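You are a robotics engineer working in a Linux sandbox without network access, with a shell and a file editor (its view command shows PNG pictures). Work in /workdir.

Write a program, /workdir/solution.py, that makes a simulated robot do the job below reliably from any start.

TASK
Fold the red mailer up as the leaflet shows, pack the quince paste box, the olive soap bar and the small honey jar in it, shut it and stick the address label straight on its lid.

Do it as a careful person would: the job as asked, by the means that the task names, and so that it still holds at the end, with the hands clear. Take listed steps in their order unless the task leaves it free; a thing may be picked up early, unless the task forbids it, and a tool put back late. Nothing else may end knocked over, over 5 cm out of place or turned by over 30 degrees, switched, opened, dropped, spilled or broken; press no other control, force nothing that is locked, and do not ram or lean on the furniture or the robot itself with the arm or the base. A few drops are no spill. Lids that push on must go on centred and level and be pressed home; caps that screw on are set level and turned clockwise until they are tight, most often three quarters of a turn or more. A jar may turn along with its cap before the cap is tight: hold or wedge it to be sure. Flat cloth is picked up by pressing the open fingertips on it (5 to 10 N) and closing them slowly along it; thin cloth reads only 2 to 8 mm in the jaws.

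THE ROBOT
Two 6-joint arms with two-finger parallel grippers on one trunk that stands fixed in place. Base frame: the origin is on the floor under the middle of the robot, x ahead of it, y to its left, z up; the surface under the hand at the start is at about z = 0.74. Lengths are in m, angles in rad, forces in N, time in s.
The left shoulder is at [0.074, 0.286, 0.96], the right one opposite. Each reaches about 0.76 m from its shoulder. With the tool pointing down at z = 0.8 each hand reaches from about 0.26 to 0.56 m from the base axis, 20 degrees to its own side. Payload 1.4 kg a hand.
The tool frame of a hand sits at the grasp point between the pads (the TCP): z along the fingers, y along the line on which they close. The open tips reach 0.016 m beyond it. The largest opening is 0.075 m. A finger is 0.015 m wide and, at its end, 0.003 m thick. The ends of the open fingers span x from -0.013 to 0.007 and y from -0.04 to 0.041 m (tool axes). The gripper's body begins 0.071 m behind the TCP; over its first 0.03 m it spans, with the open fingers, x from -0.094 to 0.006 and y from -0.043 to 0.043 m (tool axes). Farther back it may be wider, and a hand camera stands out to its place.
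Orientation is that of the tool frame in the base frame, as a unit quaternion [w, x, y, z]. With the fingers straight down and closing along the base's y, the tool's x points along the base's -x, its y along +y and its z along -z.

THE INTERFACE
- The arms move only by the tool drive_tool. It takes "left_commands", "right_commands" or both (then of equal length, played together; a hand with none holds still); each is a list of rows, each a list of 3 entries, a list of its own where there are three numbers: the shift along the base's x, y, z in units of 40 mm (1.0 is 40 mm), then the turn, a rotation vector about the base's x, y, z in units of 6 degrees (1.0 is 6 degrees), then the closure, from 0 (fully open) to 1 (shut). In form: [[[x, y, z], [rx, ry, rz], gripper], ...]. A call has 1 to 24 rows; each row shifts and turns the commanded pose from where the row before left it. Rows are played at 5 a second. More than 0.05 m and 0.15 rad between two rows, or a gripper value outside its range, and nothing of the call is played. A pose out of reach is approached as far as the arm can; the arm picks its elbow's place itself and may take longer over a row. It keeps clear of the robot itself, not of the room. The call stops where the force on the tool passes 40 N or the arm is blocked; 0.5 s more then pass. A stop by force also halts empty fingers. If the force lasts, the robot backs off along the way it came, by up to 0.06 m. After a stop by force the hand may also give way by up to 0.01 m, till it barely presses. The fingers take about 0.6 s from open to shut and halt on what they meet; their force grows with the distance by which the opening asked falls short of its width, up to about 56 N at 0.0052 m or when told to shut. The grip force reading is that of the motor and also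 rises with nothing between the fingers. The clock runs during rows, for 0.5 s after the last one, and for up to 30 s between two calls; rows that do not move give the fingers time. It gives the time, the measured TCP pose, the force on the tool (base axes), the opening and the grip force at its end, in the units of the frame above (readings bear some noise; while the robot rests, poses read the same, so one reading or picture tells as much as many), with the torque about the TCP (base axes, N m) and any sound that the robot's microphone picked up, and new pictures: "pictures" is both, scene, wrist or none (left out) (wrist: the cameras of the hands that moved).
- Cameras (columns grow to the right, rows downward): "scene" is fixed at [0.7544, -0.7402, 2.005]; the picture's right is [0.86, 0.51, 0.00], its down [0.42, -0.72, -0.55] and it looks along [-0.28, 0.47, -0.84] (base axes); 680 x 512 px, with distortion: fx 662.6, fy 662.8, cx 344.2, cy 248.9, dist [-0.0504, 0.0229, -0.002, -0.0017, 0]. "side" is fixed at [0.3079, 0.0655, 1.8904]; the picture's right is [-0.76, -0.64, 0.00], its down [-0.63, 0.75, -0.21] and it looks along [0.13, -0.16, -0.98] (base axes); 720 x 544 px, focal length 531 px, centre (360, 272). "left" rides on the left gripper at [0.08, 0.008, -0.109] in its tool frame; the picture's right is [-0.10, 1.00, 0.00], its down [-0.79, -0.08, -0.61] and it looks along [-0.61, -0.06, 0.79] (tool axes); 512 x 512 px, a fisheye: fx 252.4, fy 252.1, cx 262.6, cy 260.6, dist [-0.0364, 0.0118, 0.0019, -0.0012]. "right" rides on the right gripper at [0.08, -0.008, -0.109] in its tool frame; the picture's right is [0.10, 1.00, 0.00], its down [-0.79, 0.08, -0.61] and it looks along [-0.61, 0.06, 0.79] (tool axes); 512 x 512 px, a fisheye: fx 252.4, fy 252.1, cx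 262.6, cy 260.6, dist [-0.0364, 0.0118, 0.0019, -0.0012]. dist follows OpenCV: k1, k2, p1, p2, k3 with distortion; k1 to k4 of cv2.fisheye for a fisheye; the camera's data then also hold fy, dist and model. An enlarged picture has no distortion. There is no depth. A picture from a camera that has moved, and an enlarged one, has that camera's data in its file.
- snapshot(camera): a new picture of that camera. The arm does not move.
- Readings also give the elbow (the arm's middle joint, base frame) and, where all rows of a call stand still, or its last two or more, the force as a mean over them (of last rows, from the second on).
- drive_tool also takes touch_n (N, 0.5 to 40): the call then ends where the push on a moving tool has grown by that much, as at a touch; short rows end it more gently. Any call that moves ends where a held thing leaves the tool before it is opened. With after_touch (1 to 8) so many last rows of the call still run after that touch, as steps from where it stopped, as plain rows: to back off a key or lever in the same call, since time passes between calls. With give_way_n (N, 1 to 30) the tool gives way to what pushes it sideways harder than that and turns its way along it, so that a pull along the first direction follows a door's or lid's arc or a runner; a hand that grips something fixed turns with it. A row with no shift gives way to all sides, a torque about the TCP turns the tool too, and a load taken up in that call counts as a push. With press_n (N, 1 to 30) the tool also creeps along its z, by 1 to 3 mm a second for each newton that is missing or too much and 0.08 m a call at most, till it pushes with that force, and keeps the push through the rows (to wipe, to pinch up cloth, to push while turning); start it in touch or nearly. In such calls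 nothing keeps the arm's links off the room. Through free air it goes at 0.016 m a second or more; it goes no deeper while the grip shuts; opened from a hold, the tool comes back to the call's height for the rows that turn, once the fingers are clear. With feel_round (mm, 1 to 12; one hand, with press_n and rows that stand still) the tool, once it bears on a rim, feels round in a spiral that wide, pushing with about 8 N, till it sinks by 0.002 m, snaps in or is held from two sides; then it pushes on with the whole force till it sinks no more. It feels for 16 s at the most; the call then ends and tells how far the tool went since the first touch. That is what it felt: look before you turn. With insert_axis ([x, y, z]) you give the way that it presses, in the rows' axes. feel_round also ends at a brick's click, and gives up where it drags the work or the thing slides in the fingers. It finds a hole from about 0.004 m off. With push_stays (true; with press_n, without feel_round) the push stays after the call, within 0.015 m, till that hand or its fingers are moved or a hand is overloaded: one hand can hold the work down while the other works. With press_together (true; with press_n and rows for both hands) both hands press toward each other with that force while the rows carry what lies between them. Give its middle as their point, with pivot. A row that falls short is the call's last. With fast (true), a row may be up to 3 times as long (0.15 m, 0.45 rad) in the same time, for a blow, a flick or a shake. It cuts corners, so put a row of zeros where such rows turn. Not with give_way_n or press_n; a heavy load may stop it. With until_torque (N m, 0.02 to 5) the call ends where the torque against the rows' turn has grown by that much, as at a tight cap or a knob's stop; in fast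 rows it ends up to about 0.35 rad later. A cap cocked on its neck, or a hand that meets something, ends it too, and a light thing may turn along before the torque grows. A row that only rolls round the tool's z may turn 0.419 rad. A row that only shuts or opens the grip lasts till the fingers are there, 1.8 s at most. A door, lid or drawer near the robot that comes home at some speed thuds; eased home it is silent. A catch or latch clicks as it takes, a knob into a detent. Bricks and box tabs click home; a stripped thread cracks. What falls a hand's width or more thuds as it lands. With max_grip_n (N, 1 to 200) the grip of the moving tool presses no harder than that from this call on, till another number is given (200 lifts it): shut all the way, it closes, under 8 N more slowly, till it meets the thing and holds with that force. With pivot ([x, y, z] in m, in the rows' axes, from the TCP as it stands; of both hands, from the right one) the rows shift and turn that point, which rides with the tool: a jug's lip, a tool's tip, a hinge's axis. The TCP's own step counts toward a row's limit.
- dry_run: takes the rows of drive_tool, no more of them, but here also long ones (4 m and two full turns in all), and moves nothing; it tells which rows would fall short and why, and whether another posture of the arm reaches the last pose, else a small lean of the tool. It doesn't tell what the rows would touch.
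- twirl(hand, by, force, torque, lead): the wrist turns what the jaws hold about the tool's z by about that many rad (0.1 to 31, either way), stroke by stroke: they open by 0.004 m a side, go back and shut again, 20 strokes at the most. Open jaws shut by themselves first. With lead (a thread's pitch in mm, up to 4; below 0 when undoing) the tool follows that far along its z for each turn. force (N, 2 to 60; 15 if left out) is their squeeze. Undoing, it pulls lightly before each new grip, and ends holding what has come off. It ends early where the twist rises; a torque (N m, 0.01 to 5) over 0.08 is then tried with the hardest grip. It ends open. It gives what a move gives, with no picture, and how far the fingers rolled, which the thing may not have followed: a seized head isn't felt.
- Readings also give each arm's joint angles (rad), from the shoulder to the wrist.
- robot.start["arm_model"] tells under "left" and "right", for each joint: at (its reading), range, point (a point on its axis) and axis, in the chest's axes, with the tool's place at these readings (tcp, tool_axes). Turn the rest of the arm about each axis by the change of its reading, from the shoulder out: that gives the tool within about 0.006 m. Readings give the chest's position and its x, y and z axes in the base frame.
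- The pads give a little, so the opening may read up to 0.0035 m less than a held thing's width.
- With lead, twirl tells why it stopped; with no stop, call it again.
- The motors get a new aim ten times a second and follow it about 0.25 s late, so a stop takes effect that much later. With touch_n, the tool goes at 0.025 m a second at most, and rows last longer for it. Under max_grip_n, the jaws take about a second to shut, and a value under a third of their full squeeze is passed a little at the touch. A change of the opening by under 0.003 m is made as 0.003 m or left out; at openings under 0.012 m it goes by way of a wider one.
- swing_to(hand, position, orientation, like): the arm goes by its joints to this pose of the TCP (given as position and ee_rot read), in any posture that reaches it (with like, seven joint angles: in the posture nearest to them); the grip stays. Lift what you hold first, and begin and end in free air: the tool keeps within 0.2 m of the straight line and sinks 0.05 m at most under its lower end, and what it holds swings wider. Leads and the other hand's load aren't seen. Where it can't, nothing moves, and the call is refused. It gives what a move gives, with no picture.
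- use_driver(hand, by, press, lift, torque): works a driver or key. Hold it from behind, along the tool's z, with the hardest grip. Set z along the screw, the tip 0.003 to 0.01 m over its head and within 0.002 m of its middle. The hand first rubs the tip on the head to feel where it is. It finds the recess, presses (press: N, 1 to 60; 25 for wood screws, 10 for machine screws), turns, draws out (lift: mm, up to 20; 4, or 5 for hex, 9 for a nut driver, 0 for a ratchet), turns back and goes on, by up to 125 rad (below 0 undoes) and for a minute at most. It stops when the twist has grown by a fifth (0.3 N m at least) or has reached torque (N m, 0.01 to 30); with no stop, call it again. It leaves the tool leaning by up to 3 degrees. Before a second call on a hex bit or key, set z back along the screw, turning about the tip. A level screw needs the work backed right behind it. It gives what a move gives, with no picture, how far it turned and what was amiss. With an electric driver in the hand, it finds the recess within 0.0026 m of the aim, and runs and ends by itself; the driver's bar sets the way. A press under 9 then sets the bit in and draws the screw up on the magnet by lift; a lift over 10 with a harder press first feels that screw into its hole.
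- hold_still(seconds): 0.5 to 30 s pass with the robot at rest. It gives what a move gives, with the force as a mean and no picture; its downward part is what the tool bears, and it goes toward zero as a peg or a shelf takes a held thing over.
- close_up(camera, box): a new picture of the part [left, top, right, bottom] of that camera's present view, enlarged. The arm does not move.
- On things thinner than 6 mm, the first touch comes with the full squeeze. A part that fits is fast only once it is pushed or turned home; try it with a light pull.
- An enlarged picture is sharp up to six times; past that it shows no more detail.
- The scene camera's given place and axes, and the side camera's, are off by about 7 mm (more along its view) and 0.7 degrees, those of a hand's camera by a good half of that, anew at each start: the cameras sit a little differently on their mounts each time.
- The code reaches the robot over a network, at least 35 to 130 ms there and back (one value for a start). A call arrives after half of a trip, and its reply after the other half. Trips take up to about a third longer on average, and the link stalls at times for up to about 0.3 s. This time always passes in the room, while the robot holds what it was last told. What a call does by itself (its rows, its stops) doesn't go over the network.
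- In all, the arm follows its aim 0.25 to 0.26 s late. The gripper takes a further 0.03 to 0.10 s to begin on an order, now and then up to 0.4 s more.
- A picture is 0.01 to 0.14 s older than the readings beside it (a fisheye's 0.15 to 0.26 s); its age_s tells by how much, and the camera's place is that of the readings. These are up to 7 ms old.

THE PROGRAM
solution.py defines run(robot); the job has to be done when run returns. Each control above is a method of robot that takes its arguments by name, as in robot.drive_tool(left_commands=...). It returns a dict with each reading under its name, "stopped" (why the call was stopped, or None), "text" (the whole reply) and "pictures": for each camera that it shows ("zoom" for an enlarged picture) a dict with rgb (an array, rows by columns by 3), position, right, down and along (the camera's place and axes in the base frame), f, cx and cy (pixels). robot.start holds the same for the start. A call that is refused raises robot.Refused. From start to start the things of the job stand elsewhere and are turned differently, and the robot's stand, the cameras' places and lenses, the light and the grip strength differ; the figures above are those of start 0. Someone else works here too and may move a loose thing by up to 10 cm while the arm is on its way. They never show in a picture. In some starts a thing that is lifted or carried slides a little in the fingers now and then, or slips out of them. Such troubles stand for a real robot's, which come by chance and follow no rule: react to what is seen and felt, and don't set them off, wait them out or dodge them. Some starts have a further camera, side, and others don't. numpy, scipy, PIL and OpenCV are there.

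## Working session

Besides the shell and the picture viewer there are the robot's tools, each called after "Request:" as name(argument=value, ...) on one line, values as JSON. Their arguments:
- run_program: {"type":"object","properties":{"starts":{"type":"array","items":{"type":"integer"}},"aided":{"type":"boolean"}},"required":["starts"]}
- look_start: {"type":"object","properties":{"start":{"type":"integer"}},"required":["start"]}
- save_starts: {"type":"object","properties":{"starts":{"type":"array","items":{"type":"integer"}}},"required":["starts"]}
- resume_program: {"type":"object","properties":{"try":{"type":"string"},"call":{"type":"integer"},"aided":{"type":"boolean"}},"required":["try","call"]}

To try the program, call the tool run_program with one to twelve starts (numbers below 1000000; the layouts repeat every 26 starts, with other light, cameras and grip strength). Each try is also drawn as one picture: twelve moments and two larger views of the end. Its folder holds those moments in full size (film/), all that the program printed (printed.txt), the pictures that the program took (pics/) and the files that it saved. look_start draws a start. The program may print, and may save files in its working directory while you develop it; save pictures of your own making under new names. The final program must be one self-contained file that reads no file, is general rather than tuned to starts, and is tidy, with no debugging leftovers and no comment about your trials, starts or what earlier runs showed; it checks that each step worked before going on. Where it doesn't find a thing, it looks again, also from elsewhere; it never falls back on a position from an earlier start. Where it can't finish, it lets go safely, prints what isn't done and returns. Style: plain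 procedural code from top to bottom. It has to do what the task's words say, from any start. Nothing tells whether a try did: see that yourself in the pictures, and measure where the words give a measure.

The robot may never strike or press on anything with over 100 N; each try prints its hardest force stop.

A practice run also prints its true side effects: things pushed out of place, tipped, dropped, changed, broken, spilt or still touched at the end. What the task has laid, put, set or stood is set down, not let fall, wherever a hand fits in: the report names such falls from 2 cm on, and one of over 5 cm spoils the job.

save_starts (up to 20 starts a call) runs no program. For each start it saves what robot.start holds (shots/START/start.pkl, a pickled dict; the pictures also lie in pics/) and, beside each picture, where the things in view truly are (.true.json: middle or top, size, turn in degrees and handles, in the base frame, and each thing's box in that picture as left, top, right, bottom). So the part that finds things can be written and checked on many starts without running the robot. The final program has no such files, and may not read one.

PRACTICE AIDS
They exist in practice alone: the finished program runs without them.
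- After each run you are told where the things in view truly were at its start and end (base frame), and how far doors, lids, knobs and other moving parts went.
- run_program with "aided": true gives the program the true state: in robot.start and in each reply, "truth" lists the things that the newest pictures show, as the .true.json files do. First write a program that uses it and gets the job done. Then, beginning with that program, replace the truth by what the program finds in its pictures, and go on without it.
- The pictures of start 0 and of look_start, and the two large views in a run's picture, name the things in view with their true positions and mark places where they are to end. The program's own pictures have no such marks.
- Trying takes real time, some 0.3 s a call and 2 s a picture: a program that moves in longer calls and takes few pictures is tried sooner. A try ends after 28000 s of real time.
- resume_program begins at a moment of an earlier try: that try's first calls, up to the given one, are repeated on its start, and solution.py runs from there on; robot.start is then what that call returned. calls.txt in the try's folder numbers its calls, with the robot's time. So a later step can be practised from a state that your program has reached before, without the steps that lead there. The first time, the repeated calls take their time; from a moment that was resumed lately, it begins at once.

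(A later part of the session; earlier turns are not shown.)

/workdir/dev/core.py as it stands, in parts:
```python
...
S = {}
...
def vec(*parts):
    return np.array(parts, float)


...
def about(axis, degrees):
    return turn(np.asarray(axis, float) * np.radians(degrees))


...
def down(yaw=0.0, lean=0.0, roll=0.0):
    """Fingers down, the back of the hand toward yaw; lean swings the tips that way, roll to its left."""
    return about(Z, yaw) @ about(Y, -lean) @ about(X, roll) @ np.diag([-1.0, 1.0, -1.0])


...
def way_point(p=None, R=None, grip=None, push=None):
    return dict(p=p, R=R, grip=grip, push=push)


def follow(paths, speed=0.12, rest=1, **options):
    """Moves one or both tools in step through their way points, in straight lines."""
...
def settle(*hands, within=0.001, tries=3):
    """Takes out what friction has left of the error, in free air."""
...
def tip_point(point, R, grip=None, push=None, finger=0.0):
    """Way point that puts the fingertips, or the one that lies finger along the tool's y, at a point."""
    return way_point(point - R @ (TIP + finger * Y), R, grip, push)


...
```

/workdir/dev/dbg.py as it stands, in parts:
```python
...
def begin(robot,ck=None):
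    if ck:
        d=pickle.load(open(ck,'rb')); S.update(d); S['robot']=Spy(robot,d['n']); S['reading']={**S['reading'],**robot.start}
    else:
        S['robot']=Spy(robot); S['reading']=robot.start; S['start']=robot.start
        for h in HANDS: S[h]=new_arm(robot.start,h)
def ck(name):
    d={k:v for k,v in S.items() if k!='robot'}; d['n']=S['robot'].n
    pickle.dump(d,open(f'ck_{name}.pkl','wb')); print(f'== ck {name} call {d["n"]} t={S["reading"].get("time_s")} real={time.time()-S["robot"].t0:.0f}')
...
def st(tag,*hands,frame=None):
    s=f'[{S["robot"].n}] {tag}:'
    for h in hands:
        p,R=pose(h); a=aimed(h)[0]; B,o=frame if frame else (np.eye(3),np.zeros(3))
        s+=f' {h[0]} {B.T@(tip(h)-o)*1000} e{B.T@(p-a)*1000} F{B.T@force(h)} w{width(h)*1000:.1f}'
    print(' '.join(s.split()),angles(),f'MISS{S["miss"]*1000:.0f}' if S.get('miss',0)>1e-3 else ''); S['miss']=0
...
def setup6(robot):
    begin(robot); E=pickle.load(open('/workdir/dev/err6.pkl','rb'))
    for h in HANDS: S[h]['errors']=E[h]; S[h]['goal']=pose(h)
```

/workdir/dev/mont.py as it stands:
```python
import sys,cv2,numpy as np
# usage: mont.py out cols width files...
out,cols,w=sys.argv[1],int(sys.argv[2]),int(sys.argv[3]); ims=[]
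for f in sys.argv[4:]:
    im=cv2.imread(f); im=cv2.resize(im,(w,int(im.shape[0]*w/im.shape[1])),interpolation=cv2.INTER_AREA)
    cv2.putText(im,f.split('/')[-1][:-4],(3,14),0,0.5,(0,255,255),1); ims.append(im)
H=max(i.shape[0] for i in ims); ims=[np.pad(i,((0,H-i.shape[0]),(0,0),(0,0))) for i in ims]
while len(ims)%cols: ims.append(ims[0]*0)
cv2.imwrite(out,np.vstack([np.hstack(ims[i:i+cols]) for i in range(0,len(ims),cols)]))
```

```bash
cd /workdir; cat dev/dbg.py; cat dev/vis.py; cat solution.py; cat dev/t7.py
```

```text
import pickle, time, copy, os
from core import *
np.set_printoptions(precision=1,suppress=True,linewidth=220)
class Spy:
    def __init__(s,robot,n0=0): s._r=robot; s.n=n0; s.log=[]; s.start=robot.start; s.Refused=robot.Refused; s.truth={}; s.t0=time.time(); s.note(robot.start)
    def note(s,r):
        for t in r.get('truth',[]): s.truth[t['name'].replace('red mailer ','')]=dict(t,n=s.n)
    def __getattr__(s,k):
        f=getattr(s._r,k)
        def g(**a):
            r=f(**a); s.n+=1; s.note(r); r.pop('truth',None)
            s.log.append(dict(n=s.n,call=k,r={x:y for x,y in r.items() if x!='pictures'},arms={h:{x:np.copy(S[h][x]) for x in('aim','sent','way','push','trim')} for h in HANDS if h in S}))
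            if r.get('stopped'): print('  !! call',s.n,'stopped',r['stopped'])
            for x in r:
                if 'sound' in x or 'heard' in x: print('  ~~ call',s.n,x,r[x])
            return r
        return g
def begin(robot,ck=None):
    if ck:
        d=pickle.load(open(ck,'rb')); S.update(d); S['robot']=Spy(robot,d['n']); S['reading']={**S['reading'],**robot.start}
    else:
        S['robot']=Spy(robot); S['reading']=robot.start; S['start']=robot.start
        for h in HANDS: S[h]=new_arm(robot.start,h)
def ck(name):
    d={k:v for k,v in S.items() if k!='robot'}; d['n']=S['robot'].n
    pickle.dump(d,open(f'ck_{name}.pkl','wb')); print(f'== ck {name} call {d["n"]} t={S["reading"].get("time_s")} real={time.time()-S["robot"].t0:.0f}')
def end(): pickle.dump(S['robot'].log,open('log.pkl','wb'))
SH=dict(zip(['front wall','back wall','left front ear','right front ear','left back ear','right back ear','left outer wall','left wall top','left inner wall','right outer wall','right wall top','right inner wall','lid','left lid wing','right lid wing','tuck flap'],'F B lf rf lb rb LO LT LI RO RT RI lid lw rw tk'.split()))
def angles():
    T=S['robot'].truth; n=max([t['n'] for t in T.values()]+[0]); s=' '.join(f"{v}={T[k]['now']:.0f}" for k,v in SH.items() if k in T and T[k]['n']==n and abs(T[k]['now'])>0.5)
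    m=T.get('red mailer')
    return s+(f" box{(np.array(m['centre'])*1000).round().astype(int).tolist()} y{m['yaw']:.0f} t{m['tilt']}" if m else '')
def st(tag,*hands,frame=None):
    s=f'[{S["robot"].n}] {tag}:'
    for h in hands:
        p,R=pose(h); a=aimed(h)[0]; B,o=frame if frame else (np.eye(3),np.zeros(3))
        s+=f' {h[0]} {B.T@(tip(h)-o)*1000} e{B.T@(p-a)*1000} F{B.T@force(h)} w{width(h)*1000:.1f}'
    print(' '.join(s.split()),angles(),f'MISS{S["miss"]*1000:.0f}' if S.get('miss',0)>1e-3 else ''); S['miss']=0
def zoom(cam,p,half):
    c=S['start']['pictures'][cam]; v=np.array(p)-c['position']; z=v@c['along']; u=v@c['right']/z*c['f']+c['cx']; w=v@c['down']/z*c['f']+c['cy']; hw=half/z*c['f']
    H,W=c['rgb'].shape[:2]
    return S['robot'].close_up(camera=cam,box=[max(0,int(u-hw*1.33)),max(0,int(w-hw)),min(W,int(u+hw*1.33)),min(H,int(w+hw))])
def main(f):
    def run(robot):
        try: f(robot)
        finally: end()
    return run
def setup6(robot):
    begin(robot); E=pickle.load(open('/workdir/dev/err6.pkl','rb'))
    for h in HANDS: S[h]['errors']=E[h]; S[h]['goal']=pose(h)
import numpy as np, cv2
from kin import *
from scipy.ndimage import map_coordinates
HALF=[(0,300),(62,300),(69.7,298.5),(76.1,294.1),(80.5,287.7),(82,280),(82,244.3),(87.5,244.3),(87.5,237),(140.3,218.2),(140.3,177.5),(130,160.3),(116,142.7),(103,132.2),(96,128.8),(87.5,127),(87.5,124.6),(95.3,124.6),(95.3,122),(127.6,119.7),(151.5,106.5),(151.5,70),(147.5,66),(147.5,62.4),(161.5,62.4),(161.5,58.4),(228.3,55),(228.3,-55),(161.5,-58.4),(161.5,-62.4),(147.5,-62.4),(147.5,-66),(151.5,-70),(151.5,-106.5),(127.6,-119.7),(95.3,-122),(95.3,-124.4),(12,-124.4),(0,-124.4)]
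OUT=np.array(HALF+[(-x,y) for x,y in HALF[-2:0:-1]])/1000
def samples(step=0.006):
    P=[];N=[]
    for a,b in zip(OUT,np.roll(OUT,-1,0)):
        L=np.linalg.norm(b-a)
        if L<0.012 : continue
        t=(b-a)/L
        for s in np.linspace(0.004,L-0.004,max(1,int(L/step))):
            P.append(a+s*t); N.append([-t[1],t[0]])
    return np.array(P),np.array(N)
def camR(c):
    u,_,v=np.linalg.svd(np.array([c['right'],c['down'],c['along']]).T); return u@v
def proj(c,X):
    """X in camera axes"""
    x,y,z=X[...,0],X[...,1],X[...,2]; k=c.get('dist'); fy=c.get('fy',c['f'])
    if c.get('model')=='fisheye':
        r=np.hypot(x,y)+1e-12; t=np.arctan2(r,z); t2=t*t
        s=t*(1+t2*(k[0]+t2*(k[1]+t2*(k[2]+t2*k[3]))))/r; a,b=x*s,y*s
    else:
        z=np.maximum(z,1e-3); a,b=x/z,y/z
        if k is not None:
            r2=np.minimum(a*a+b*b,1.5); s=1+r2*(k[0]+r2*(k[1]+r2*k[4]))
            a,b=a*s+2*k[2]*a*b+k[3]*(r2+2*a*a),b*s+k[2]*(r2+2*b*b)+2*k[3]*a*b
    return np.stack([c['f']*a+c['cx'],fy*b+c['cy']],-1)
def redness(rgb):
    f=cv2.GaussianBlur(rgb.astype('f4'),(0,0),0.6)
    return (f[...,0]-2*f[...,1]+f[...,2])/(f.sum(-1)+30),f.sum(-1)/3
def fit_flat(c,Rc,pc,Rm,pm,ranges=(25,15,8,4,3,3),dbg=None):
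    """camera pose (Rc,pc) refined so that the blank at (Rm,pm) fits"""
    red,lum=redness(c['rgb']); P,N=samples(); P3=np.c_[P,np.full(len(P),0.0015)]@Rm.T+pm; N3=np.c_[N,np.zeros(len(P))]@Rm.T
    H,W=red.shape
    for rg in ranges:
        X=(P3-pc)@Rc; u=proj(c,X); T3=np.cross(N3,Rm[:,2]); t=proj(c,(P3+T3*1e-3-pc)@Rc)-u
        n=np.c_[t[:,1],-t[:,0]]; n/=np.linalg.norm(n,axis=1)[:,None]; n*=np.sign(((proj(c,(P3+N3*1e-3-pc)@Rc)-u)*n).sum(1))[:,None]
        s=np.arange(-rg-3,rg+3.01,0.5); S=u[:,None]+s[None,:,None]*n[:,None]
        pr=map_coordinates(red,[S[...,1],S[...,0]],order=1,mode='nearest'); pl=map_coordinates(lum,[S[...,1],S[...,0]],order=1,mode='nearest')
        g=pr[:,4:-8]-pr[:,8:-4]; g=g*(pl[:,12:]>0.62*pl[:,:-12]); k=g.argmax(1); i=np.arange(len(P)); k=np.clip(k,1,g.shape[1]-2)
        a,b_,d=g[i,k-1],g[i,k],g[i,k+1]; off=s[k+6]+0.5*np.clip(0.5*(a-d)/np.minimum(a-2*b_+d,-1e-6),-1,1)
        ok=(b_>0.04)&(u[:,0]>rg)&(u[:,0]<W-rg)&(u[:,1]>rg)&(u[:,1]<H-rg)&(pr[i,k]>0.17)
        tgt=u+off[:,None]*n
        for it in range(4):
            X=(P3-pc)@Rc; u=proj(c,X); r=((tgt-u)*n).sum(1); Jm=np.zeros((len(P),6))
            for j in range(6):
                e=np.zeros(3); e[j%3]=1e-5
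                X2=(P3-pc-e)@Rc if j<3 else (P3-pc)@(rotv(e)@Rc)
                Jm[:,j]=((proj(c,X2)-u)*n).sum(1)/1e-5
            sc=max(0.5,rg/6); w=ok/(1+(r/sc)**2)
            A=Jm.T@(Jm*w[:,None])/sc**2+np.diag([1/.02**2]*3+[1/.1**2]*3); dx=np.linalg.solve(A,Jm.T@(w*r)/sc**2)
            pc=pc+dx[:3]; Rc=rotv(dx[3:])@Rc
    if dbg is not None:
        im=cv2.resize(c['rgb'][:,:,::-1],None,fx=2,fy=2)
        for a,o,rr in zip(u,ok,r): cv2.circle(im,(int(a[0]*2+1),int(a[1]*2+1)),1,(0,255,0) if o and abs(rr)<1 else (255,0,0),-1)
        cv2.imwrite(dbg,im)
    return Rc,pc,int((ok&(abs(r)<1)).sum()),float(np.median(np.abs(r[ok]))),np.linalg.inv(A)
import sys
sys.path.insert(0,'/workdir/dev')
from dbg import *
@main
def run(robot):
    setup6(robot)
    h='right'
    def probe():
        print('      ',S['robot'].dry_run(right_commands=[[[0,0,25],[0,0,0],1]])['text'][:150], chain(S[h],S[h]['sent'])[0]*1000)
    follow({'left':[way_point(vec(.25,.4,.95),down(0),1)],'right':[way_point(vec(.38,-.25,.85),down(0),1)]},speed=.2)
    print(S['robot'].dry_run(right_commands=[[[0,0,25],[0,0,0],1]]))
    for dz,v in ((-20,.08),(20,.08),(-20,.08),(11,.06),(-11,.06),(11,.06),(11,.06),(-60,.08),(60,.08),(-20,.08)):
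        move(h,aimed(h)[0]+Z*dz/1000,speed=v); st(f'dz{dz}',h)
    for f in (2,5,0,5,0):
        move(h,push=vec(f,0,0)); st(f'f{f}',h)
    for dz,v in ((-20,.08),(20,.08)):
        move(h,aimed(h)[0]+Z*dz/1000,speed=v); st(f'dz{dz}',h)
    probe()
import pickle,sys; sys.path.insert(0,'dev')
from dbg import *
O=pickle.load(open('dev/cal6.pkl','rb')); st6=pickle.load(open('shots/6/start.pkl','rb')); E={}
for h in HANDS:
    arm=new_arm(st6,h); o=[x for x in O if x['h']==h]
    for x in o:
        import kin; x['way']=-np.tanh((x['q']-kin.Arm(st6,h).ik(x['cmd'][0],x['cmd'][1],x['q'])[0])/0.005)
    def res(v):
        out=[]
        for x in o:
            p0,R0=chain(arm,x['q'])[:2]; p,R=true_chain(arm,x['q'],x['way'],v)[:2]
            Rc=R@turn(v[15:18])@R0.T@x['Rc0']; pc=p+R@(R0.T@(x['pc0']-p0)+v[12:15]); e=np.r_[pc-x['pc'],turn_of(Rc@x['Rc'].T)]
            out.append(np.r_[(e[:3]+np.cross(e[3:],p-pc))/0.001,e[3:]/0.003])
        return np.r_[np.ravel(out),v/np.array([.01,.01,.01,.05,.05,.05]+[.02]*3+[.01]*3+[.004]*3+[.007]*3)]
    r=least_squares(res,np.zeros(18)); print(r.cost,r.x*1000); E[h]=r.x
pickle.dump(E,open('dev/err6.pkl','wb'))
```

View /workdir/start0/pics/000_scene.png

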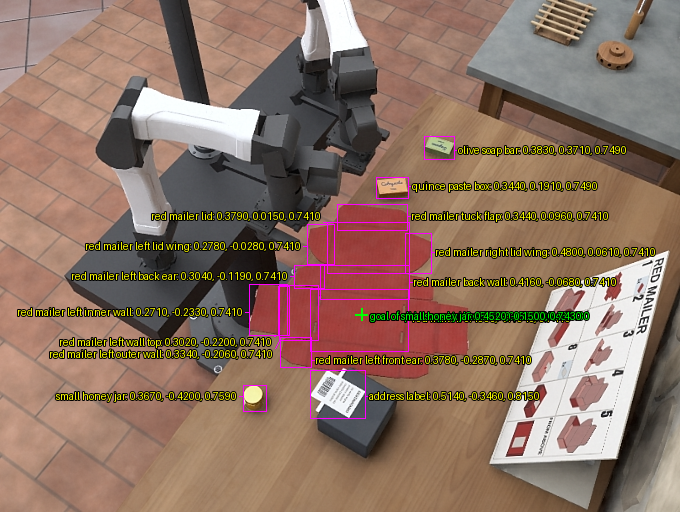

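```bash
cd /workdir; ls runs/009_start6 runs/011_start6; cat runs/009_start6/printed.txt | head -70; cat runs/009_start6/solution.py 2>/dev/null; python3 - <<'E'
import json
d=json.load(open('shots/6/pics/000_side.true.json'))
print(json.dumps(d)[:6000])
E
```

```text
runs/009_start6:
calls.txt
film
film.png
pics
printed.txt
solution.py

runs/011_start6:
calls.txt
film
film.png
log.pkl
pics
printed.txt
solution.py
[6] edge: r [ 62.1 -119.2 -0.5] e[1.9 8.5 0.5] F[ 3.9 -10.5 1.9] w0.0 F=1 box[383, -52, 742] y-83 t0 
[7] a5: r [ 63.1 -117.8 2.7] e[ 2.9 9.5 -1.7] F[ 0.5 -6.5 -5.9] w0.0 F=5 box[384, -52, 742] y-82 t0 
[8] a10: r [ 63.8 -117.3 6.6] e[ 3.5 9.3 -3.3] F[ 1.1 -5.3 -6.5] w0.0 F=8 box[384, -52, 742] y-82 t0 
[9] a20: r [ 46.7 -90.4 27.1] e[-12.8 32.1 6.4] F[-0.8 -1.2 -3. ] w0.0  box[385, -52, 741] y-82 t0 
[10] a30: r [ 52.7 -95. 32.8] e[-7.2 23.2 2.2] F[-1.9 -1.2 -5.2] w0.0  box[385, -52, 741] y-82 t0 
[11] a45: r [ 59.7 -98.5 43.2] e[-0.5 10.3 -0.3] F[-1.5 -0.7 -5.4] w0.0  box[385, -52, 741] y-82 t0 
[12] a60: r [ 62.5 -94. 54.8] e[2.2 2.3 1.3] F[ 2.5 -6.3 1.1] w0.0  box[385, -52, 741] y-82 t0 
[13] released: r [ 64. -122.6 29. ] e[3.7 3.2 1. ] F[1. 2.5 2. ] w0.0  box[385, -52, 741] y-82 t0 
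import sys
sys.path.insert(0,'/workdir/dev')
from dbg import *
def run(robot):
    begin(robot)
    E=pickle.load(open('/workdir/dev/err6.pkl','rb'))
    for h in HANDS: S[h]['errors']=E[h]; S[h]['goal']=pose(h)
    B=about(Z,-84); o=vec(.38,-.051,.74); fr=(B,o)
    W=lambda x,y,z: o+B@vec(x,y,z)/1000
    Rl=down(-70,30); Rr=down(96,0,0)
    follow({'left':[tip_point(W(-60,40,30),Rl,1)],'right':[tip_point(W(60,-135,50),Rr,1)]},pictures='wrist')
    follow({'left':[tip_point(W(-60,40,8),Rl,1),way_point(push=vec(0,0,-20))]},speed=.04)
    def P(a,r=63,off=3.5,drop=0,f=0):
        t=np.radians(a); return tip_point(W(60,-61.5-r*np.cos(t)-off*(1 if a<90 else np.sin(t)),1.5+r*np.sin(t)-drop-(0 if a<90 else off*np.cos(t))),Rr,1,B@vec(0,np.cos(t),-np.sin(t))*f)
    follow({'right':[tip_point(W(60,-132,5),Rr,1)]},speed=.05); settle('right')
    follow({'right':[tip_point(W(60,-132,-1),Rr,1),P(0,drop=2.5),P(0,drop=2.5,f=7)]},speed=.02); st('edge','right',frame=fr)
    for a,f in ((5,7),(10,7),(20,5),(30,4),(45,2),(60,0)):
        follow({'right':[P(a,drop=2.5,f=f)]},speed=.03); st(f'a{a}','right',frame=fr)
    follow({'right':[P(50,drop=5),P(30,off=10,drop=5)]},speed=.04,pictures='wrist'); st('released','right',frame=fr)
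    if S['robot'].truth['front wall']['now']<5: return
    for top in (90,110,130,150):
        follow({'right':[P(a,r=63 if a<70 else 53,drop=5 if a<70 else 0) for a in range(top-50,top+1,10)]},speed=.06); st(f'top{top}','right',frame=fr)
        follow({'right':[P(a,r=63 if a<70 else 53,drop=5 if a<70 else 0) for a in range(top-10,top-61,-10)]},speed=.06); st(f'  rel','right',frame=fr)
    S['robot'].hold_still(seconds=6); st('  wait',frame=fr)
    S['robot'].snapshot(camera='right')
    ck('a')
    end()
{"time_s": 0.0, "things": [{"name": "red mailer", "centre": [0.38, -0.051, 0.741], "size": [0.196, 0.123, 0.003], "yaw": -84.0, "tilt": 0, "foot_top_z": [0.74, 0.743], "box": [272, 232, 384, 323]}, {"name": "quince paste box", "centre": [0.555, 0.309, 0.749], "size": [0.07, 0.045, 0.018], "yaw": 170.0, "tilt": 0, "foot_top_z": [0.74, 0.758], "box": [199, 108, 237, 147]}, {"name": "red mailer inside", "top": [0.384, -0.051, 0.743], "size": [0.152, 0.096], "yaw": -84.0}, {"name": "olive soap bar", "centre": [0.338, 0.341, 0.749], "size": [0.065, 0.042, 0.018], "yaw": 68.0, "tilt": 0, "foot_top_z": [0.74, 0.758], "box": [133, 189, 159, 206]}, {"name": "small honey jar", "centre": [0.404, -0.472, 0.759], "size": [0.044, 0.044, 0.038], "yaw": -104.0, "tilt": 0, "foot_top_z": [0.74, 0.778], "box": [511, 352, 535, 375]}, {"name": "address label", "centre": [0.532, -0.446, 0.815], "size": [0.06, 0.085, 0.0], "yaw": -114.0, "tilt": 0, "foot_top_z": [0.814, 0.816], "box": [519, 268, 572, 319]}, {"name": "red mailer left front ear", "centre": [0.276, 0.062, 0.741], "handles": [[0.278, 0.084, 0.741]], "moves": "turns", "axis": [0.99, 0.1, 0.0], "pivot": [0.277, 0.034, 0.741], "now": -0.0, "shut_open": [90.0, 0.0], "box": [238, 279, 272, 315]}, {"name": "red mailer right inner wall",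 "centre": [0.4, -0.249, 0.741], "handles": [[0.402, -0.272, 0.741]], "moves": "turns", "axis": [-0.99, -0.1, 0.0], "pivot": [0.397, -0.218, 0.741], "now": 0.0, "shut_open": [90.0, 0.0], "box": [395, 301, 413, 338]}, {"name": "red mailer right wall top", "centre": [0.397, -0.215, 0.741], "moves": "turns", "axis": [-0.99, -0.1, 0.0], "pivot": [0.396, -0.211, 0.741], "now": 0.0, "shut_open": [90.0, 0.0], "box": [392, 300, 408, 334]}, {"name": "red mailer right outer wall", "centre": [0.393, -0.18, 0.741], "moves": "turns", "axis": [-0.99, -0.1, 0.0], "pivot": [0.39, -0.149, 0.741], "now": 0.0, "shut_open": [90.0, 0.0], "box": [362, 267, 403, 335]}, {"name": "red mailer right front ear", "centre": [0.301, -0.182, 0.741], "handles": [[0.307, -0.203, 0.741]], "moves": "turns", "axis": [-0.99, -0.1, 0.0], "pivot": [0.296, -0.155, 0.741], "now": -0.0, "shut_open": [90.0, 0.0], "box": [349, 324, 386, 356]}, {"name": "red mailer left outer wall", "centre": [0.367, 0.078, 0.741], "moves": "turns", "axis": [0.99, 0.1, 0.0], "pivot": [0.37, 0.047, 0.741], "now": 0.0, "shut_open": [90.0, 0.0], "box": [243, 227, 296, 287]}, {"name": "red mailer left wall top", "centre": [0.363, 0.113, 0.741], "moves": "turns", "axis": [0.99, 0.1, 0.0], "pivot": [0.364, 0.11, 0.741], "now": 0.0, "shut_open": [90.0, 0.0]}, {"name": "red mailer left inner wall", "centre": [0.36, 0.147, 0.741], "handles": [[0.357, 0.17, 0.741]], "moves": "turns", "axis": [0.99, 0.1, 0.0], "pivot": [0.363, 0.116, 0.741], "now": 0.0, "shut_open": [90.0, 0.0]}, {"name": "red mailer front wall", "centre": [0.288, -0.06, 0.741], "moves": "turns", "axis": [-0.1, 0.99, 0.0], "pivot": [0.319, -0.057, 0.741], "now": 0.0, "shut_open": [90.0, 0.0], "box": [260, 287, 361, 351]}, {"name": "red mailer right back ear", "centre": [0.484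, -0.163, 0.741], "handles": [[0.482, -0.186, 0.741]], "moves": "turns", "axis": [-0.99, -0.1, 0.0], "pivot": [0.483, -0.136, 0.741], "now": 0.0, "shut_open": [90.0, 0.0], "box": [384, 240, 412, 272]}]}
```

```bash
cd /workdir; ls shots/6/pics; python3 dev/mont.py pics/s6.png 2 700 shots/6/pics/000_scene.png shots/6/pics/000_side.png
```

```text
000_left.json
000_left.png
000_left.true.json
000_right.json
000_right.png
000_right.true.json
000_scene.json
000_scene.png
000_scene.true.json
000_side.json
000_side.png
000_side.true.json
```

View /workdir/pics/s6.png

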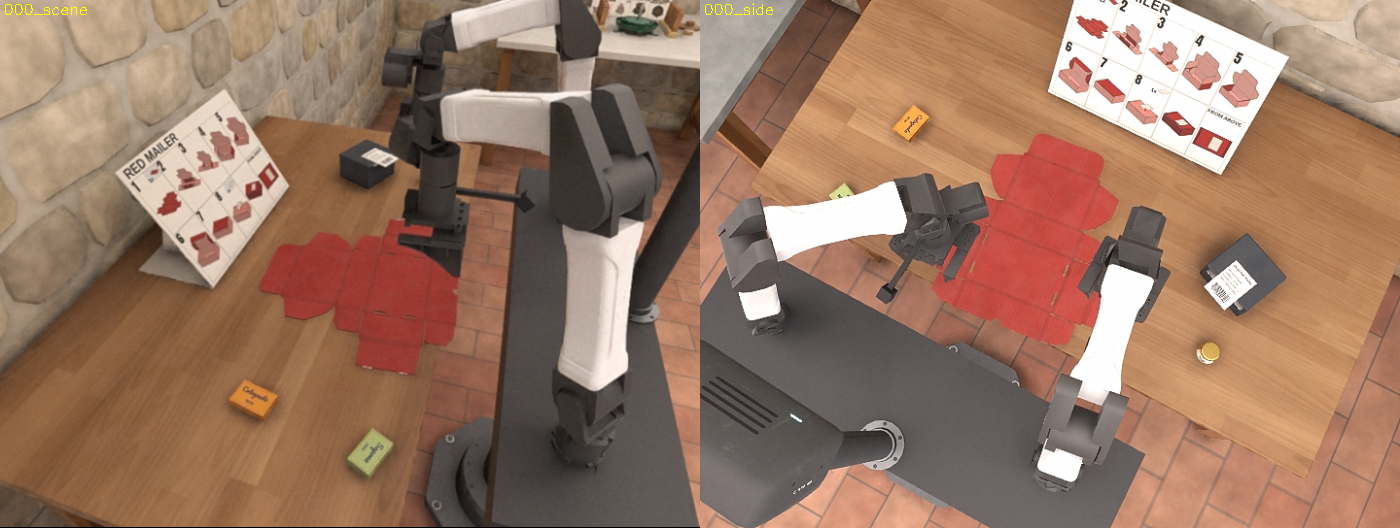

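```bash
cd /workdir
cat > solution.py <<'E'
import sys
sys.path.insert(0,'/workdir/dev')
from dbg import *
@main
def run(robot):
    setup6(robot)
    B=about(Z,-84); o=vec(.38,-.051,.74); fr=(B,o)
    W=lambda x,y,z: o+B@vec(x,y,z)/1000
    Rl=down(6,10,-15); Rr=down(6,10,0)
    follow({'left':[tip_point(W(-50,0,30),Rl,1)],'right':[tip_point(W(245,0,40),Rr,1)]})
    follow({'left':[tip_point(W(-50,0,5),Rl,1),way_point(push=vec(0,0,-20))]},speed=.04)
    def P(x,z,f=0,a=0,roll=0):
        t=np.radians(a); return tip_point(W(x,0,z),down(6,10,roll),1,B@vec(-np.cos(t),0,-np.sin(t))*f)
    follow({'right':[P(238,5)]},speed=.05); settle('right')
    follow({'right':[P(238,-1),P(231,-1),P(231,-1,4)]},speed=.02); st('edge','right',frame=fr)
    arc=lambda a,r=130: (98.3+r*np.cos(np.radians(a))+3,r*np.sin(np.radians(a))-1)
    follow({'right':[P(*arc(a),4,a,roll=a*.8) for a in (5,10,15,20)]},speed=.05); st('a20','right',frame=fr)
    follow({'right':[P(*arc(20,115),1,0,roll=30)]},speed=.04); st('in','right',frame=fr)
    follow({'right':[P(*arc(25,90),0,0,roll=35)]},speed=.04,pictures='scene'); st('in2','right',frame=fr)
    if S['robot'].truth['right outer wall']['now']<5: return
    for top in (50,70,90,110,130,150):
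        follow({'right':[P(*arc(a-6,52),roll=35) for a in range(max(top-60,35),top+1,5)]},speed=.06); st(f'top{top}','right',frame=fr)
        follow({'right':[P(*arc(a-6,52),roll=35) for a in range(top,max(top-70,25),-5)]},speed=.06); st(f'  rel','right',frame=fr)
    S['robot'].hold_still(seconds=6); st('  wait',frame=fr)
    S['robot'].snapshot(camera='scene')
    ck('a')
E
```

```text
(no output)
```

Request:
run_program(starts=[6], aided=true)

```text
start 6: the program ran to its end; ended at 18 s after 10 calls; force stops 0; side effects: fp box is still touched; picture: runs/013_start6/film.png
truly, at the start (base frame, m): red mailer middle [0.38, -0.051, 0.741], turned -84.0 degrees; quince paste box middle [0.555, 0.309, 0.749], turned 170.0 degrees; red mailer inside top [0.384, -0.051, 0.743], turned -84.0 degrees; olive soap bar middle [0.338, 0.341, 0.749], turned 68.0 degrees; small honey jar middle [0.404, -0.472, 0.759], turned -104.0 degrees; address label middle [0.532, -0.446, 0.815], turned -114.0 degrees; red mailer left front ear middle [0.276, 0.062, 0.741], turned to -0.0 degrees (shut 90.0, open 0.0); red mailer right inner wall middle [0.4, -0.249, 0.741], turned to 0.0 degrees (shut 90.0, open 0.0); red mailer right wall top middle [0.397, -0.215, 0.741], turned to 0.0 degrees (shut 90.0, open 0.0); red mailer right outer wall middle [0.393, -0.18, 0.741], turned to 0.0 degrees (shut 90.0, open 0.0); red mailer right front ear middle [0.301, -0.182, 0.741], turned to -0.0 degrees (shut 90.0, open 0.0); red mailer left outer wall middle [0.367, 0.078, 0.741], turned to 0.0 degrees (shut 90.0, open 0.0); red mailer left wall top middle [0.363, 0.113, 0.741], turned to 0.0 degrees (shut 90.0, open 0.0); red mailer left inner wall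 middle [0.36, 0.147, 0.741], turned to 0.0 degrees (shut 90.0, open 0.0); red mailer front wall middle [0.288, -0.06, 0.741], turned to 0.0 degrees (shut 90.0, open 0.0); red mailer right back ear middle [0.484, -0.163, 0.741], turned to 0.0 degrees (shut 90.0, open 0.0)
truly, at the end (base frame, m): red mailer middle [0.38, -0.051, 0.741], turned -84.0 degrees; quince paste box middle [0.555, 0.309, 0.749], turned 170.0 degrees; red mailer inside top [0.384, -0.05, 0.743], turned -84.0 degrees; olive soap bar middle [0.338, 0.341, 0.749], turned 68.0 degrees; small honey jar middle [0.404, -0.472, 0.759], turned -104.0 degrees; address label middle [0.532, -0.446, 0.815], turned -114.0 degrees; red mailer right inner wall middle [0.4, -0.249, 0.742], turned to -0.1 degrees (shut 90.0, open 0.0); red mailer right wall top middle [0.397, -0.215, 0.742], turned to -0.2 degrees (shut 90.0, open 0.0); red mailer left outer wall middle [0.367, 0.078, 0.742], turned to 0.0 degrees (shut 90.0, open 0.0); red mailer right outer wall middle [0.393, -0.18, 0.742], turned to 0.2 degrees (shut 90.0, open 0.0); red mailer front wall middle [0.288, -0.06, 0.742], turned to 0.0 degrees (shut 90.0, open 0.0); red mailer left front ear middle [0.276, 0.062, 0.742], turned to 0.0 degrees (shut 90.0, open 0.0); red mailer left wall top middle [0.363, 0.113, 0.742], turned to -0.0 degrees (shut 90.0, open 0.0); red mailer back wall middle [0.473, -0.041, 0.741], turned to -0.0 degrees (shut 90.0, open 0.0); red mailer right front ear middle [0.301, -0.182, 0.742], turned to 0.0 degrees (shut 90.0, open 0.0); red mailer left back ear middle [0.459, 0.08, 0.742], turned to 0.0 degrees (shut 90.0, open 0.0)
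truly, parts that move: red mailer left front ear turns from 90 (shut) to 0 (open) degrees: -0 at the start, -0 to -0 on the way, 0 at the end; red mailer right inner wall turns from 90 (shut) to 0 (open) degrees: 0 at the start, -0.1 to 7.8 on the way, -0.1 at the end; red mailer right wall top turns from 90 (shut) to 0 (open) degrees: 0 at the start, -0.2 to 8.5 on the way, -0.2 at the end; red mailer right outer wall turns from 90 (shut) to 0 (open) degrees: 0 at the start, 0 to 10.1 on the way, 0.2 at the end; red mailer right front ear turns from 90 (shut) to 0 (open) degrees: -0 at the start, -0 to -0 on the way, 0 at the end; red mailer left outer wall turns from 90 (shut) to 0 (open) degrees: 0 at the start, 0 to 0 on the way, 0 at the end; red mailer left wall top turns from 90 (shut) to 0 (open) degrees: 0 at the start, 0 to 0 on the way, -0 at the end; red mailer left inner wall turns from 90 (shut) to 0 (open) degrees: 0 at the start, 0 to 0 on the way, -0 at the end
[7] edge: r [236.3 -2.1 1. ] e[ 5. -2. 2.] F[ 6.3 -0.8 5.4] w0.0  box[380, -51, 741] y-84 t0 
[8] a20: r [222.2 -1.5 40.4] e[-1.3 -1.4 -3. ] F[ 1.5 0.6 -4.6] w0.0 RO=10 RT=8 RI=8 box[380, -51, 741] y-84 t0 
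[9] in: r [208.5 -0.7 38.3] e[-0.8 -0.7 -0.1] F[-2.3 -6.7 1.5] w0.0  box[380, -51, 741] y-84 t0 
[10] in2: r [184. -1.4 35.2] e[ 1. -1.4 -1.8] F[ 0.6 -0.4 3.1] w0.0  box[380, -51, 741] y-84 t0
```

```bash
cd /workdir; cat > solution.py <<'E'
import sys
sys.path.insert(0,'/workdir/dev')
from dbg import *
@main
def run(robot):
    setup6(robot)
    B=about(Z,-84); o=vec(.38,-.051,.74); fr=(B,o)
    W=lambda x,y,z: o+B@vec(x,y,z)/1000
    Rl=down(6,10,-15); Rr=down(6,10,0)
    follow({'left':[tip_point(W(-50,0,30),Rl,1)],'right':[tip_point(W(245,0,40),Rr,1)]})
    follow({'left':[tip_point(W(-50,0,5),Rl,1),way_point(push=vec(0,0,-20))]},speed=.04)
    def P(x,z,f=0,a=0,roll=0):
        t=np.radians(a); return tip_point(W(x,0,z),down(6,10,roll),1,B@vec(-np.cos(t),0,-np.sin(t))*f)
    follow({'right':[P(238,5)]},speed=.05); settle('right')
    follow({'right':[P(238,-1),P(231,-1),P(231,-1,5)]},speed=.02); st('edge','right',frame=fr)
    arc=lambda a,r=130: (98.3+r*np.cos(np.radians(a))+3,r*np.sin(np.radians(a))-1)
    for seg in ((5,10,15,20,25,30),(35,40,45),(50,55,60)):
        follow({'right':[P(*arc(a),5,a,roll=min(a*.9,50)) for a in seg]},speed=.06); st(f'a{seg[-1]}','right',frame=fr)
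    follow({'right':[P(*arc(55,135),0,0,roll=45),P(*arc(40,150),0,0,roll=35),P(*arc(15,150),0,0,roll=35)]},speed=.06,pictures='scene'); st('rel','right',frame=fr)
    S['robot'].hold_still(seconds=3); st('  wait',frame=fr)
    ck('a')
    if S['robot'].truth['right outer wall']['now']<5: return
    follow({'right':[P(*arc(3,140),roll=40),P(*arc(5,110),roll=40),P(*arc(20,80),roll=40)]},speed=.06); st('under','right',frame=fr)
    for top in (70,90,110,130,150):
        follow({'right':[P(*arc(a-6,52),roll=35) for a in range(max(top-60,35),top+1,5)]},speed=.06); st(f'top{top}','right',frame=fr)
        follow({'right':[P(*arc(a-6,52),roll=35) for a in range(top,max(top-70,25),-5)]},speed=.06); st(f'  rel','right',frame=fr)
    S['robot'].hold_still(seconds=6); st('  wait',frame=fr)
    S['robot'].snapshot(camera='scene')
E
```

```text
(no output)
```

Request:
run_program(starts=[6], aided=true)

```text
start 6: the program ran to its end; ended at 68 s after 24 calls; force stops 0; side effects: fp box is still touched; fp box right side is still touched; picture: runs/014_start6/film.png
truly, at the start (base frame, m): red mailer middle [0.38, -0.051, 0.741], turned -84.0 degrees; quince paste box middle [0.555, 0.309, 0.749], turned 170.0 degrees; red mailer inside top [0.384, -0.051, 0.743], turned -84.0 degrees; olive soap bar middle [0.338, 0.341, 0.749], turned 68.0 degrees; small honey jar middle [0.404, -0.472, 0.759], turned -104.0 degrees; address label middle [0.532, -0.446, 0.815], turned -114.0 degrees; red mailer left front ear middle [0.276, 0.062, 0.741], turned to -0.0 degrees (shut 90.0, open 0.0); red mailer right inner wall middle [0.4, -0.249, 0.741], turned to 0.0 degrees (shut 90.0, open 0.0); red mailer right wall top middle [0.397, -0.215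, 0.741], turned to 0.0 degrees (shut 90.0, open 0.0); red mailer right outer wall middle [0.393, -0.18, 0.741], turned to 0.0 degrees (shut 90.0, open 0.0); red mailer right front ear middle [0.301, -0.182, 0.741], turned to -0.0 degrees (shut 90.0, open 0.0); red mailer left outer wall middle [0.367, 0.078, 0.741], turned to 0.0 degrees (shut 90.0, open 0.0); red mailer left wall top middle [0.363, 0.113, 0.741], turned to 0.0 degrees (shut 90.0, open 0.0); red mailer left inner wall middle [0.36, 0.147, 0.741], turned to 0.0 degrees (shut 90.0, open 0.0); red mailer front wall middle [0.288, -0.06, 0.741], turned to 0.0 degrees (shut 90.0, open 0.0); red mailer right back ear middle [0.484, -0.163, 0.741], turned to 0.0 degrees (shut 90.0, open 0.0)
truly, at the end (base frame, m): red mailer middle [0.38, -0.051, 0.741], turned -84.0 degrees; quince paste box middle [0.555, 0.309, 0.749], turned 170.0 degrees; red mailer inside top [0.384, -0.05, 0.743], turned -84.0 degrees; olive soap bar middle [0.338, 0.341, 0.749], turned 68.0 degrees; small honey jar middle [0.404, -0.472, 0.759], turned -104.0 degrees; address label middle [0.532, -0.446, 0.815], turned -114.0 degrees; red mailer right wall top middle [0.391, -0.158, 0.807], turned to 20.8 degrees (shut 90.0, open 0.0); red mailer right outer wall middle [0.391, -0.154, 0.773], turned to 80.6 degrees (shut 90.0, open 0.0); red mailer right inner wall middle [0.39, -0.15, 0.841], turned to 1.4 degrees (shut 90.0, open 0.0); red mailer left outer wall middle [0.367, 0.079, 0.742], turned to 0.0 degrees (shut 90.0, open 0.0); red mailer front wall middle [0.288, -0.06, 0.741], turned to 0.0 degrees (shut 90.0, open 0.0); red mailer right front ear middle [0.301, -0.182, 0.742], turned to 0.0 degrees (shut 90.0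, open 0.0); red mailer left front ear middle [0.276, 0.062, 0.741], turned to 0.0 degrees (shut 90.0, open 0.0); red mailer left wall top middle [0.363, 0.113, 0.742], turned to -0.0 degrees (shut 90.0, open 0.0); red mailer back wall middle [0.473, -0.041, 0.741], turned to 0.0 degrees (shut 90.0, open 0.0); red mailer right back ear middle [0.484, -0.163, 0.742], turned to 0.0 degrees (shut 90.0, open 0.0)
truly, parts that move: red mailer left front ear turns from 90 (shut) to 0 (open) degrees: -0 at the start, -0 to -0 on the way, 0 at the end; red mailer right inner wall turns from 90 (shut) to 0 (open) degrees: 0 at the start, -0.6 to 14.6 on the way, 1.4 at the end; red mailer right wall top turns from 90 (shut) to 0 (open) degrees: 0 at the start, 0 to 45.4 on the way, 20.8 at the end; red mailer right outer wall turns from 90 (shut) to 0 (open) degrees: 0 at the start, 0 to 139.9 on the way, 80.6 at the end; red mailer right front ear turns from 90 (shut) to 0 (open) degrees: -0 at the start, -0 to -0 on the way, 0 at the end; red mailer left outer wall turns from 90 (shut) to 0 (open) degrees: 0 at the start, 0 to 0 on the way, 0 at the end; red mailer left wall top turns from 90 (shut) to 0 (open) degrees: 0 at the start, 0 to 0 on the way, -0 at the end; red mailer left inner wall turns from 90 (shut) to 0 (open) degrees: 0 at the start, 0 to 0 on the way, -0 at the end
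[6] edge: r [236.8 2.2 1.4] e[5.5 2.1 2.4] F[7.8 1.3 4.9] w0.0  box[380, -51, 741] y-84 t0 
[7] a30: r [212. 1.1 61.8] e[-2. 1.2 -2.1] F[-0.6 -6.2 0.7] w0.0 RO=17 RT=12 RI=11 box[380, -51, 741] y-84 t0 
[8] a45: r [197.2 1.6 82.2] e[ 3.6 1.6 -8.4] F[-1.5 -7. 2.1] w0.0 RO=25 RT=16 RI=14 box[380, -51, 741] y-84 t0 
[9] a60: r [171.7 0.7 97.1] e[ 5. 0.8 -14. ] F[ 5.5 6.9 -0.6] w0.0 RO=29 RT=36 RI=15 box[380, -51, 741] y-84 t0 
[10] rel: r [244.7 1.2 37.3] e[-1.4 1.3 -0.6] F[-4.4 -5.8 0.8] w0.0 RO=7 RT=12 RI=-1 box[380, -51, 741] y-84 t0 
[11] wait: RO=7 RT=12 RI=-1 box[380, -51, 741] y-84 t0 
== ck a call 11 t=20.8 real=32
[12] under: r [183.1 -4.7 26.3] e[ 6.5 -4.6 0.1] F[ 7.4 3.7 -0.5] w0.0 RO=3 RT=45 RI=14 box[380, -51, 741] y-84 t0 
[13] top70: r [134.8 -1.5 42.2] e[10.3 -1.5 -3.2] F[ 5.4 4.8 -1.6] w0.0 RO=55 RT=21 RI=1 box[380, -51, 741] y-84 t0 
[14] rel: r [150.8 -4.3 20.9] e[ 1.9 -4. 0.9] F[-0.5 -6.4 4.9] w0.0 RO=32 RT=38 RI=7 box[380, -51, 741] y-84 t0 
[15] top90: r [114.8 -0.7 45.6] e[ 7.7 -0.7 -4.9] F[ 4.4 7.4 -2.9] w0.0 RO=75 RT=21 RI=1 box[380, -51, 741] y-84 t0 
[16] rel: r [149.1 -0.9 23.3] e[ 0.3 -0.9 3.1] F[-1.7 -8.2 5.2] w0.0 RO=35 RT=36 RI=7 box[380, -51, 741] y-84 t0 
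[17] top110: r [94.3 -1.4 44.7] e[ 5.3 -1.4 -4.6] F[ 3.6 5.9 -1.4] w0.0 RO=100 RT=21 RI=1 box[380, -51, 741] y-84 t0 
[18] rel: r [141. -1.5 33.2] e[-0.7 -1.4 1.5] F[-2. -6.9 5.1] w0.0 RO=50 RT=25 RI=2 box[380, -51, 741] y-84 t0 
[19] top130: r [77.1 0.3 39.8] e[ 4.7 0.2 -2.2] F[3. 0.9 4.4] w0.0 RO=123 RT=21 RI=1 box[380, -51, 741] y-84 t0 
[20] rel: r [127.3 -1. 41.1] e[-0.9 -1. -2.4] F[-3.5 -5.9 1.8] w0.0 RO=62 RT=21 RI=1 box[380, -51, 741] y-84 t0 
[21] top150: r [66.2 -0. 31.4] e[ 6.8 -0.1 2. ] F[5.5 1.6 7.2] w0.0 RO=140 RT=21 RI=1 box[380, -51, 741] y-84 t0 
[22] rel: r [111.6 0.5 49.3] e[ 0.3 0.5 -0.7] F[-1.7 -5.4 0.8] w0.0 RO=81 RT=21 RI=1 box[380, -51, 741] y-84 t0 
[23] wait: RO=81 RT=21 RI=1 box[380, -51, 741] y-84 t0
```

```bash
cd /workdir; cat > solution.py <<'E'
import sys
sys.path.insert(0,'/workdir/dev')
from dbg import *
@main
def run(robot):
    begin(robot,'/workdir/runs/014_start6/ck_a.pkl')
    B=about(Z,-84); o=vec(.38,-.051,.74); fr=(B,o)
    W=lambda x,y,z: o+B@vec(x,y,z)/1000
    def P(x,z,f=0,a=0,roll=0):
        t=np.radians(a); return tip_point(W(x,0,z),down(6,10,roll),1,B@vec(-np.cos(t),0,-np.sin(t))*f)
    arc=lambda a,r=130: (98.3+r*np.cos(np.radians(a))+3,r*np.sin(np.radians(a))-1)
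    follow({'right':[P(*arc(3,140),roll=40),P(*arc(5,110),roll=40),P(*arc(20,80),roll=40)]},speed=.06); st('under','right',frame=fr)
    for top,hold in ((70,0),(100,0),(100,5),(125,0),(150,0),(150,5),(170,0)):
        follow({'right':[P(*arc(a-6,52),roll=40) for a in range(40,top+1,10)]},speed=.1); st(f'top{top}','right',frame=fr)
        if hold: S['robot'].hold_still(seconds=hold); st('  held','right',frame=fr)
        follow({'right':[P(*arc(a-6,52),roll=40) for a in range(top,40,-15)]+[P(215,15,roll=40)]},speed=.15); st(f'  rel','right',frame=fr)
        S['robot'].hold_still(seconds=2); st('  wait',frame=fr)
    S['robot'].hold_still(seconds=20); st('  wait',frame=fr)
E
```

```text
(no output)
```

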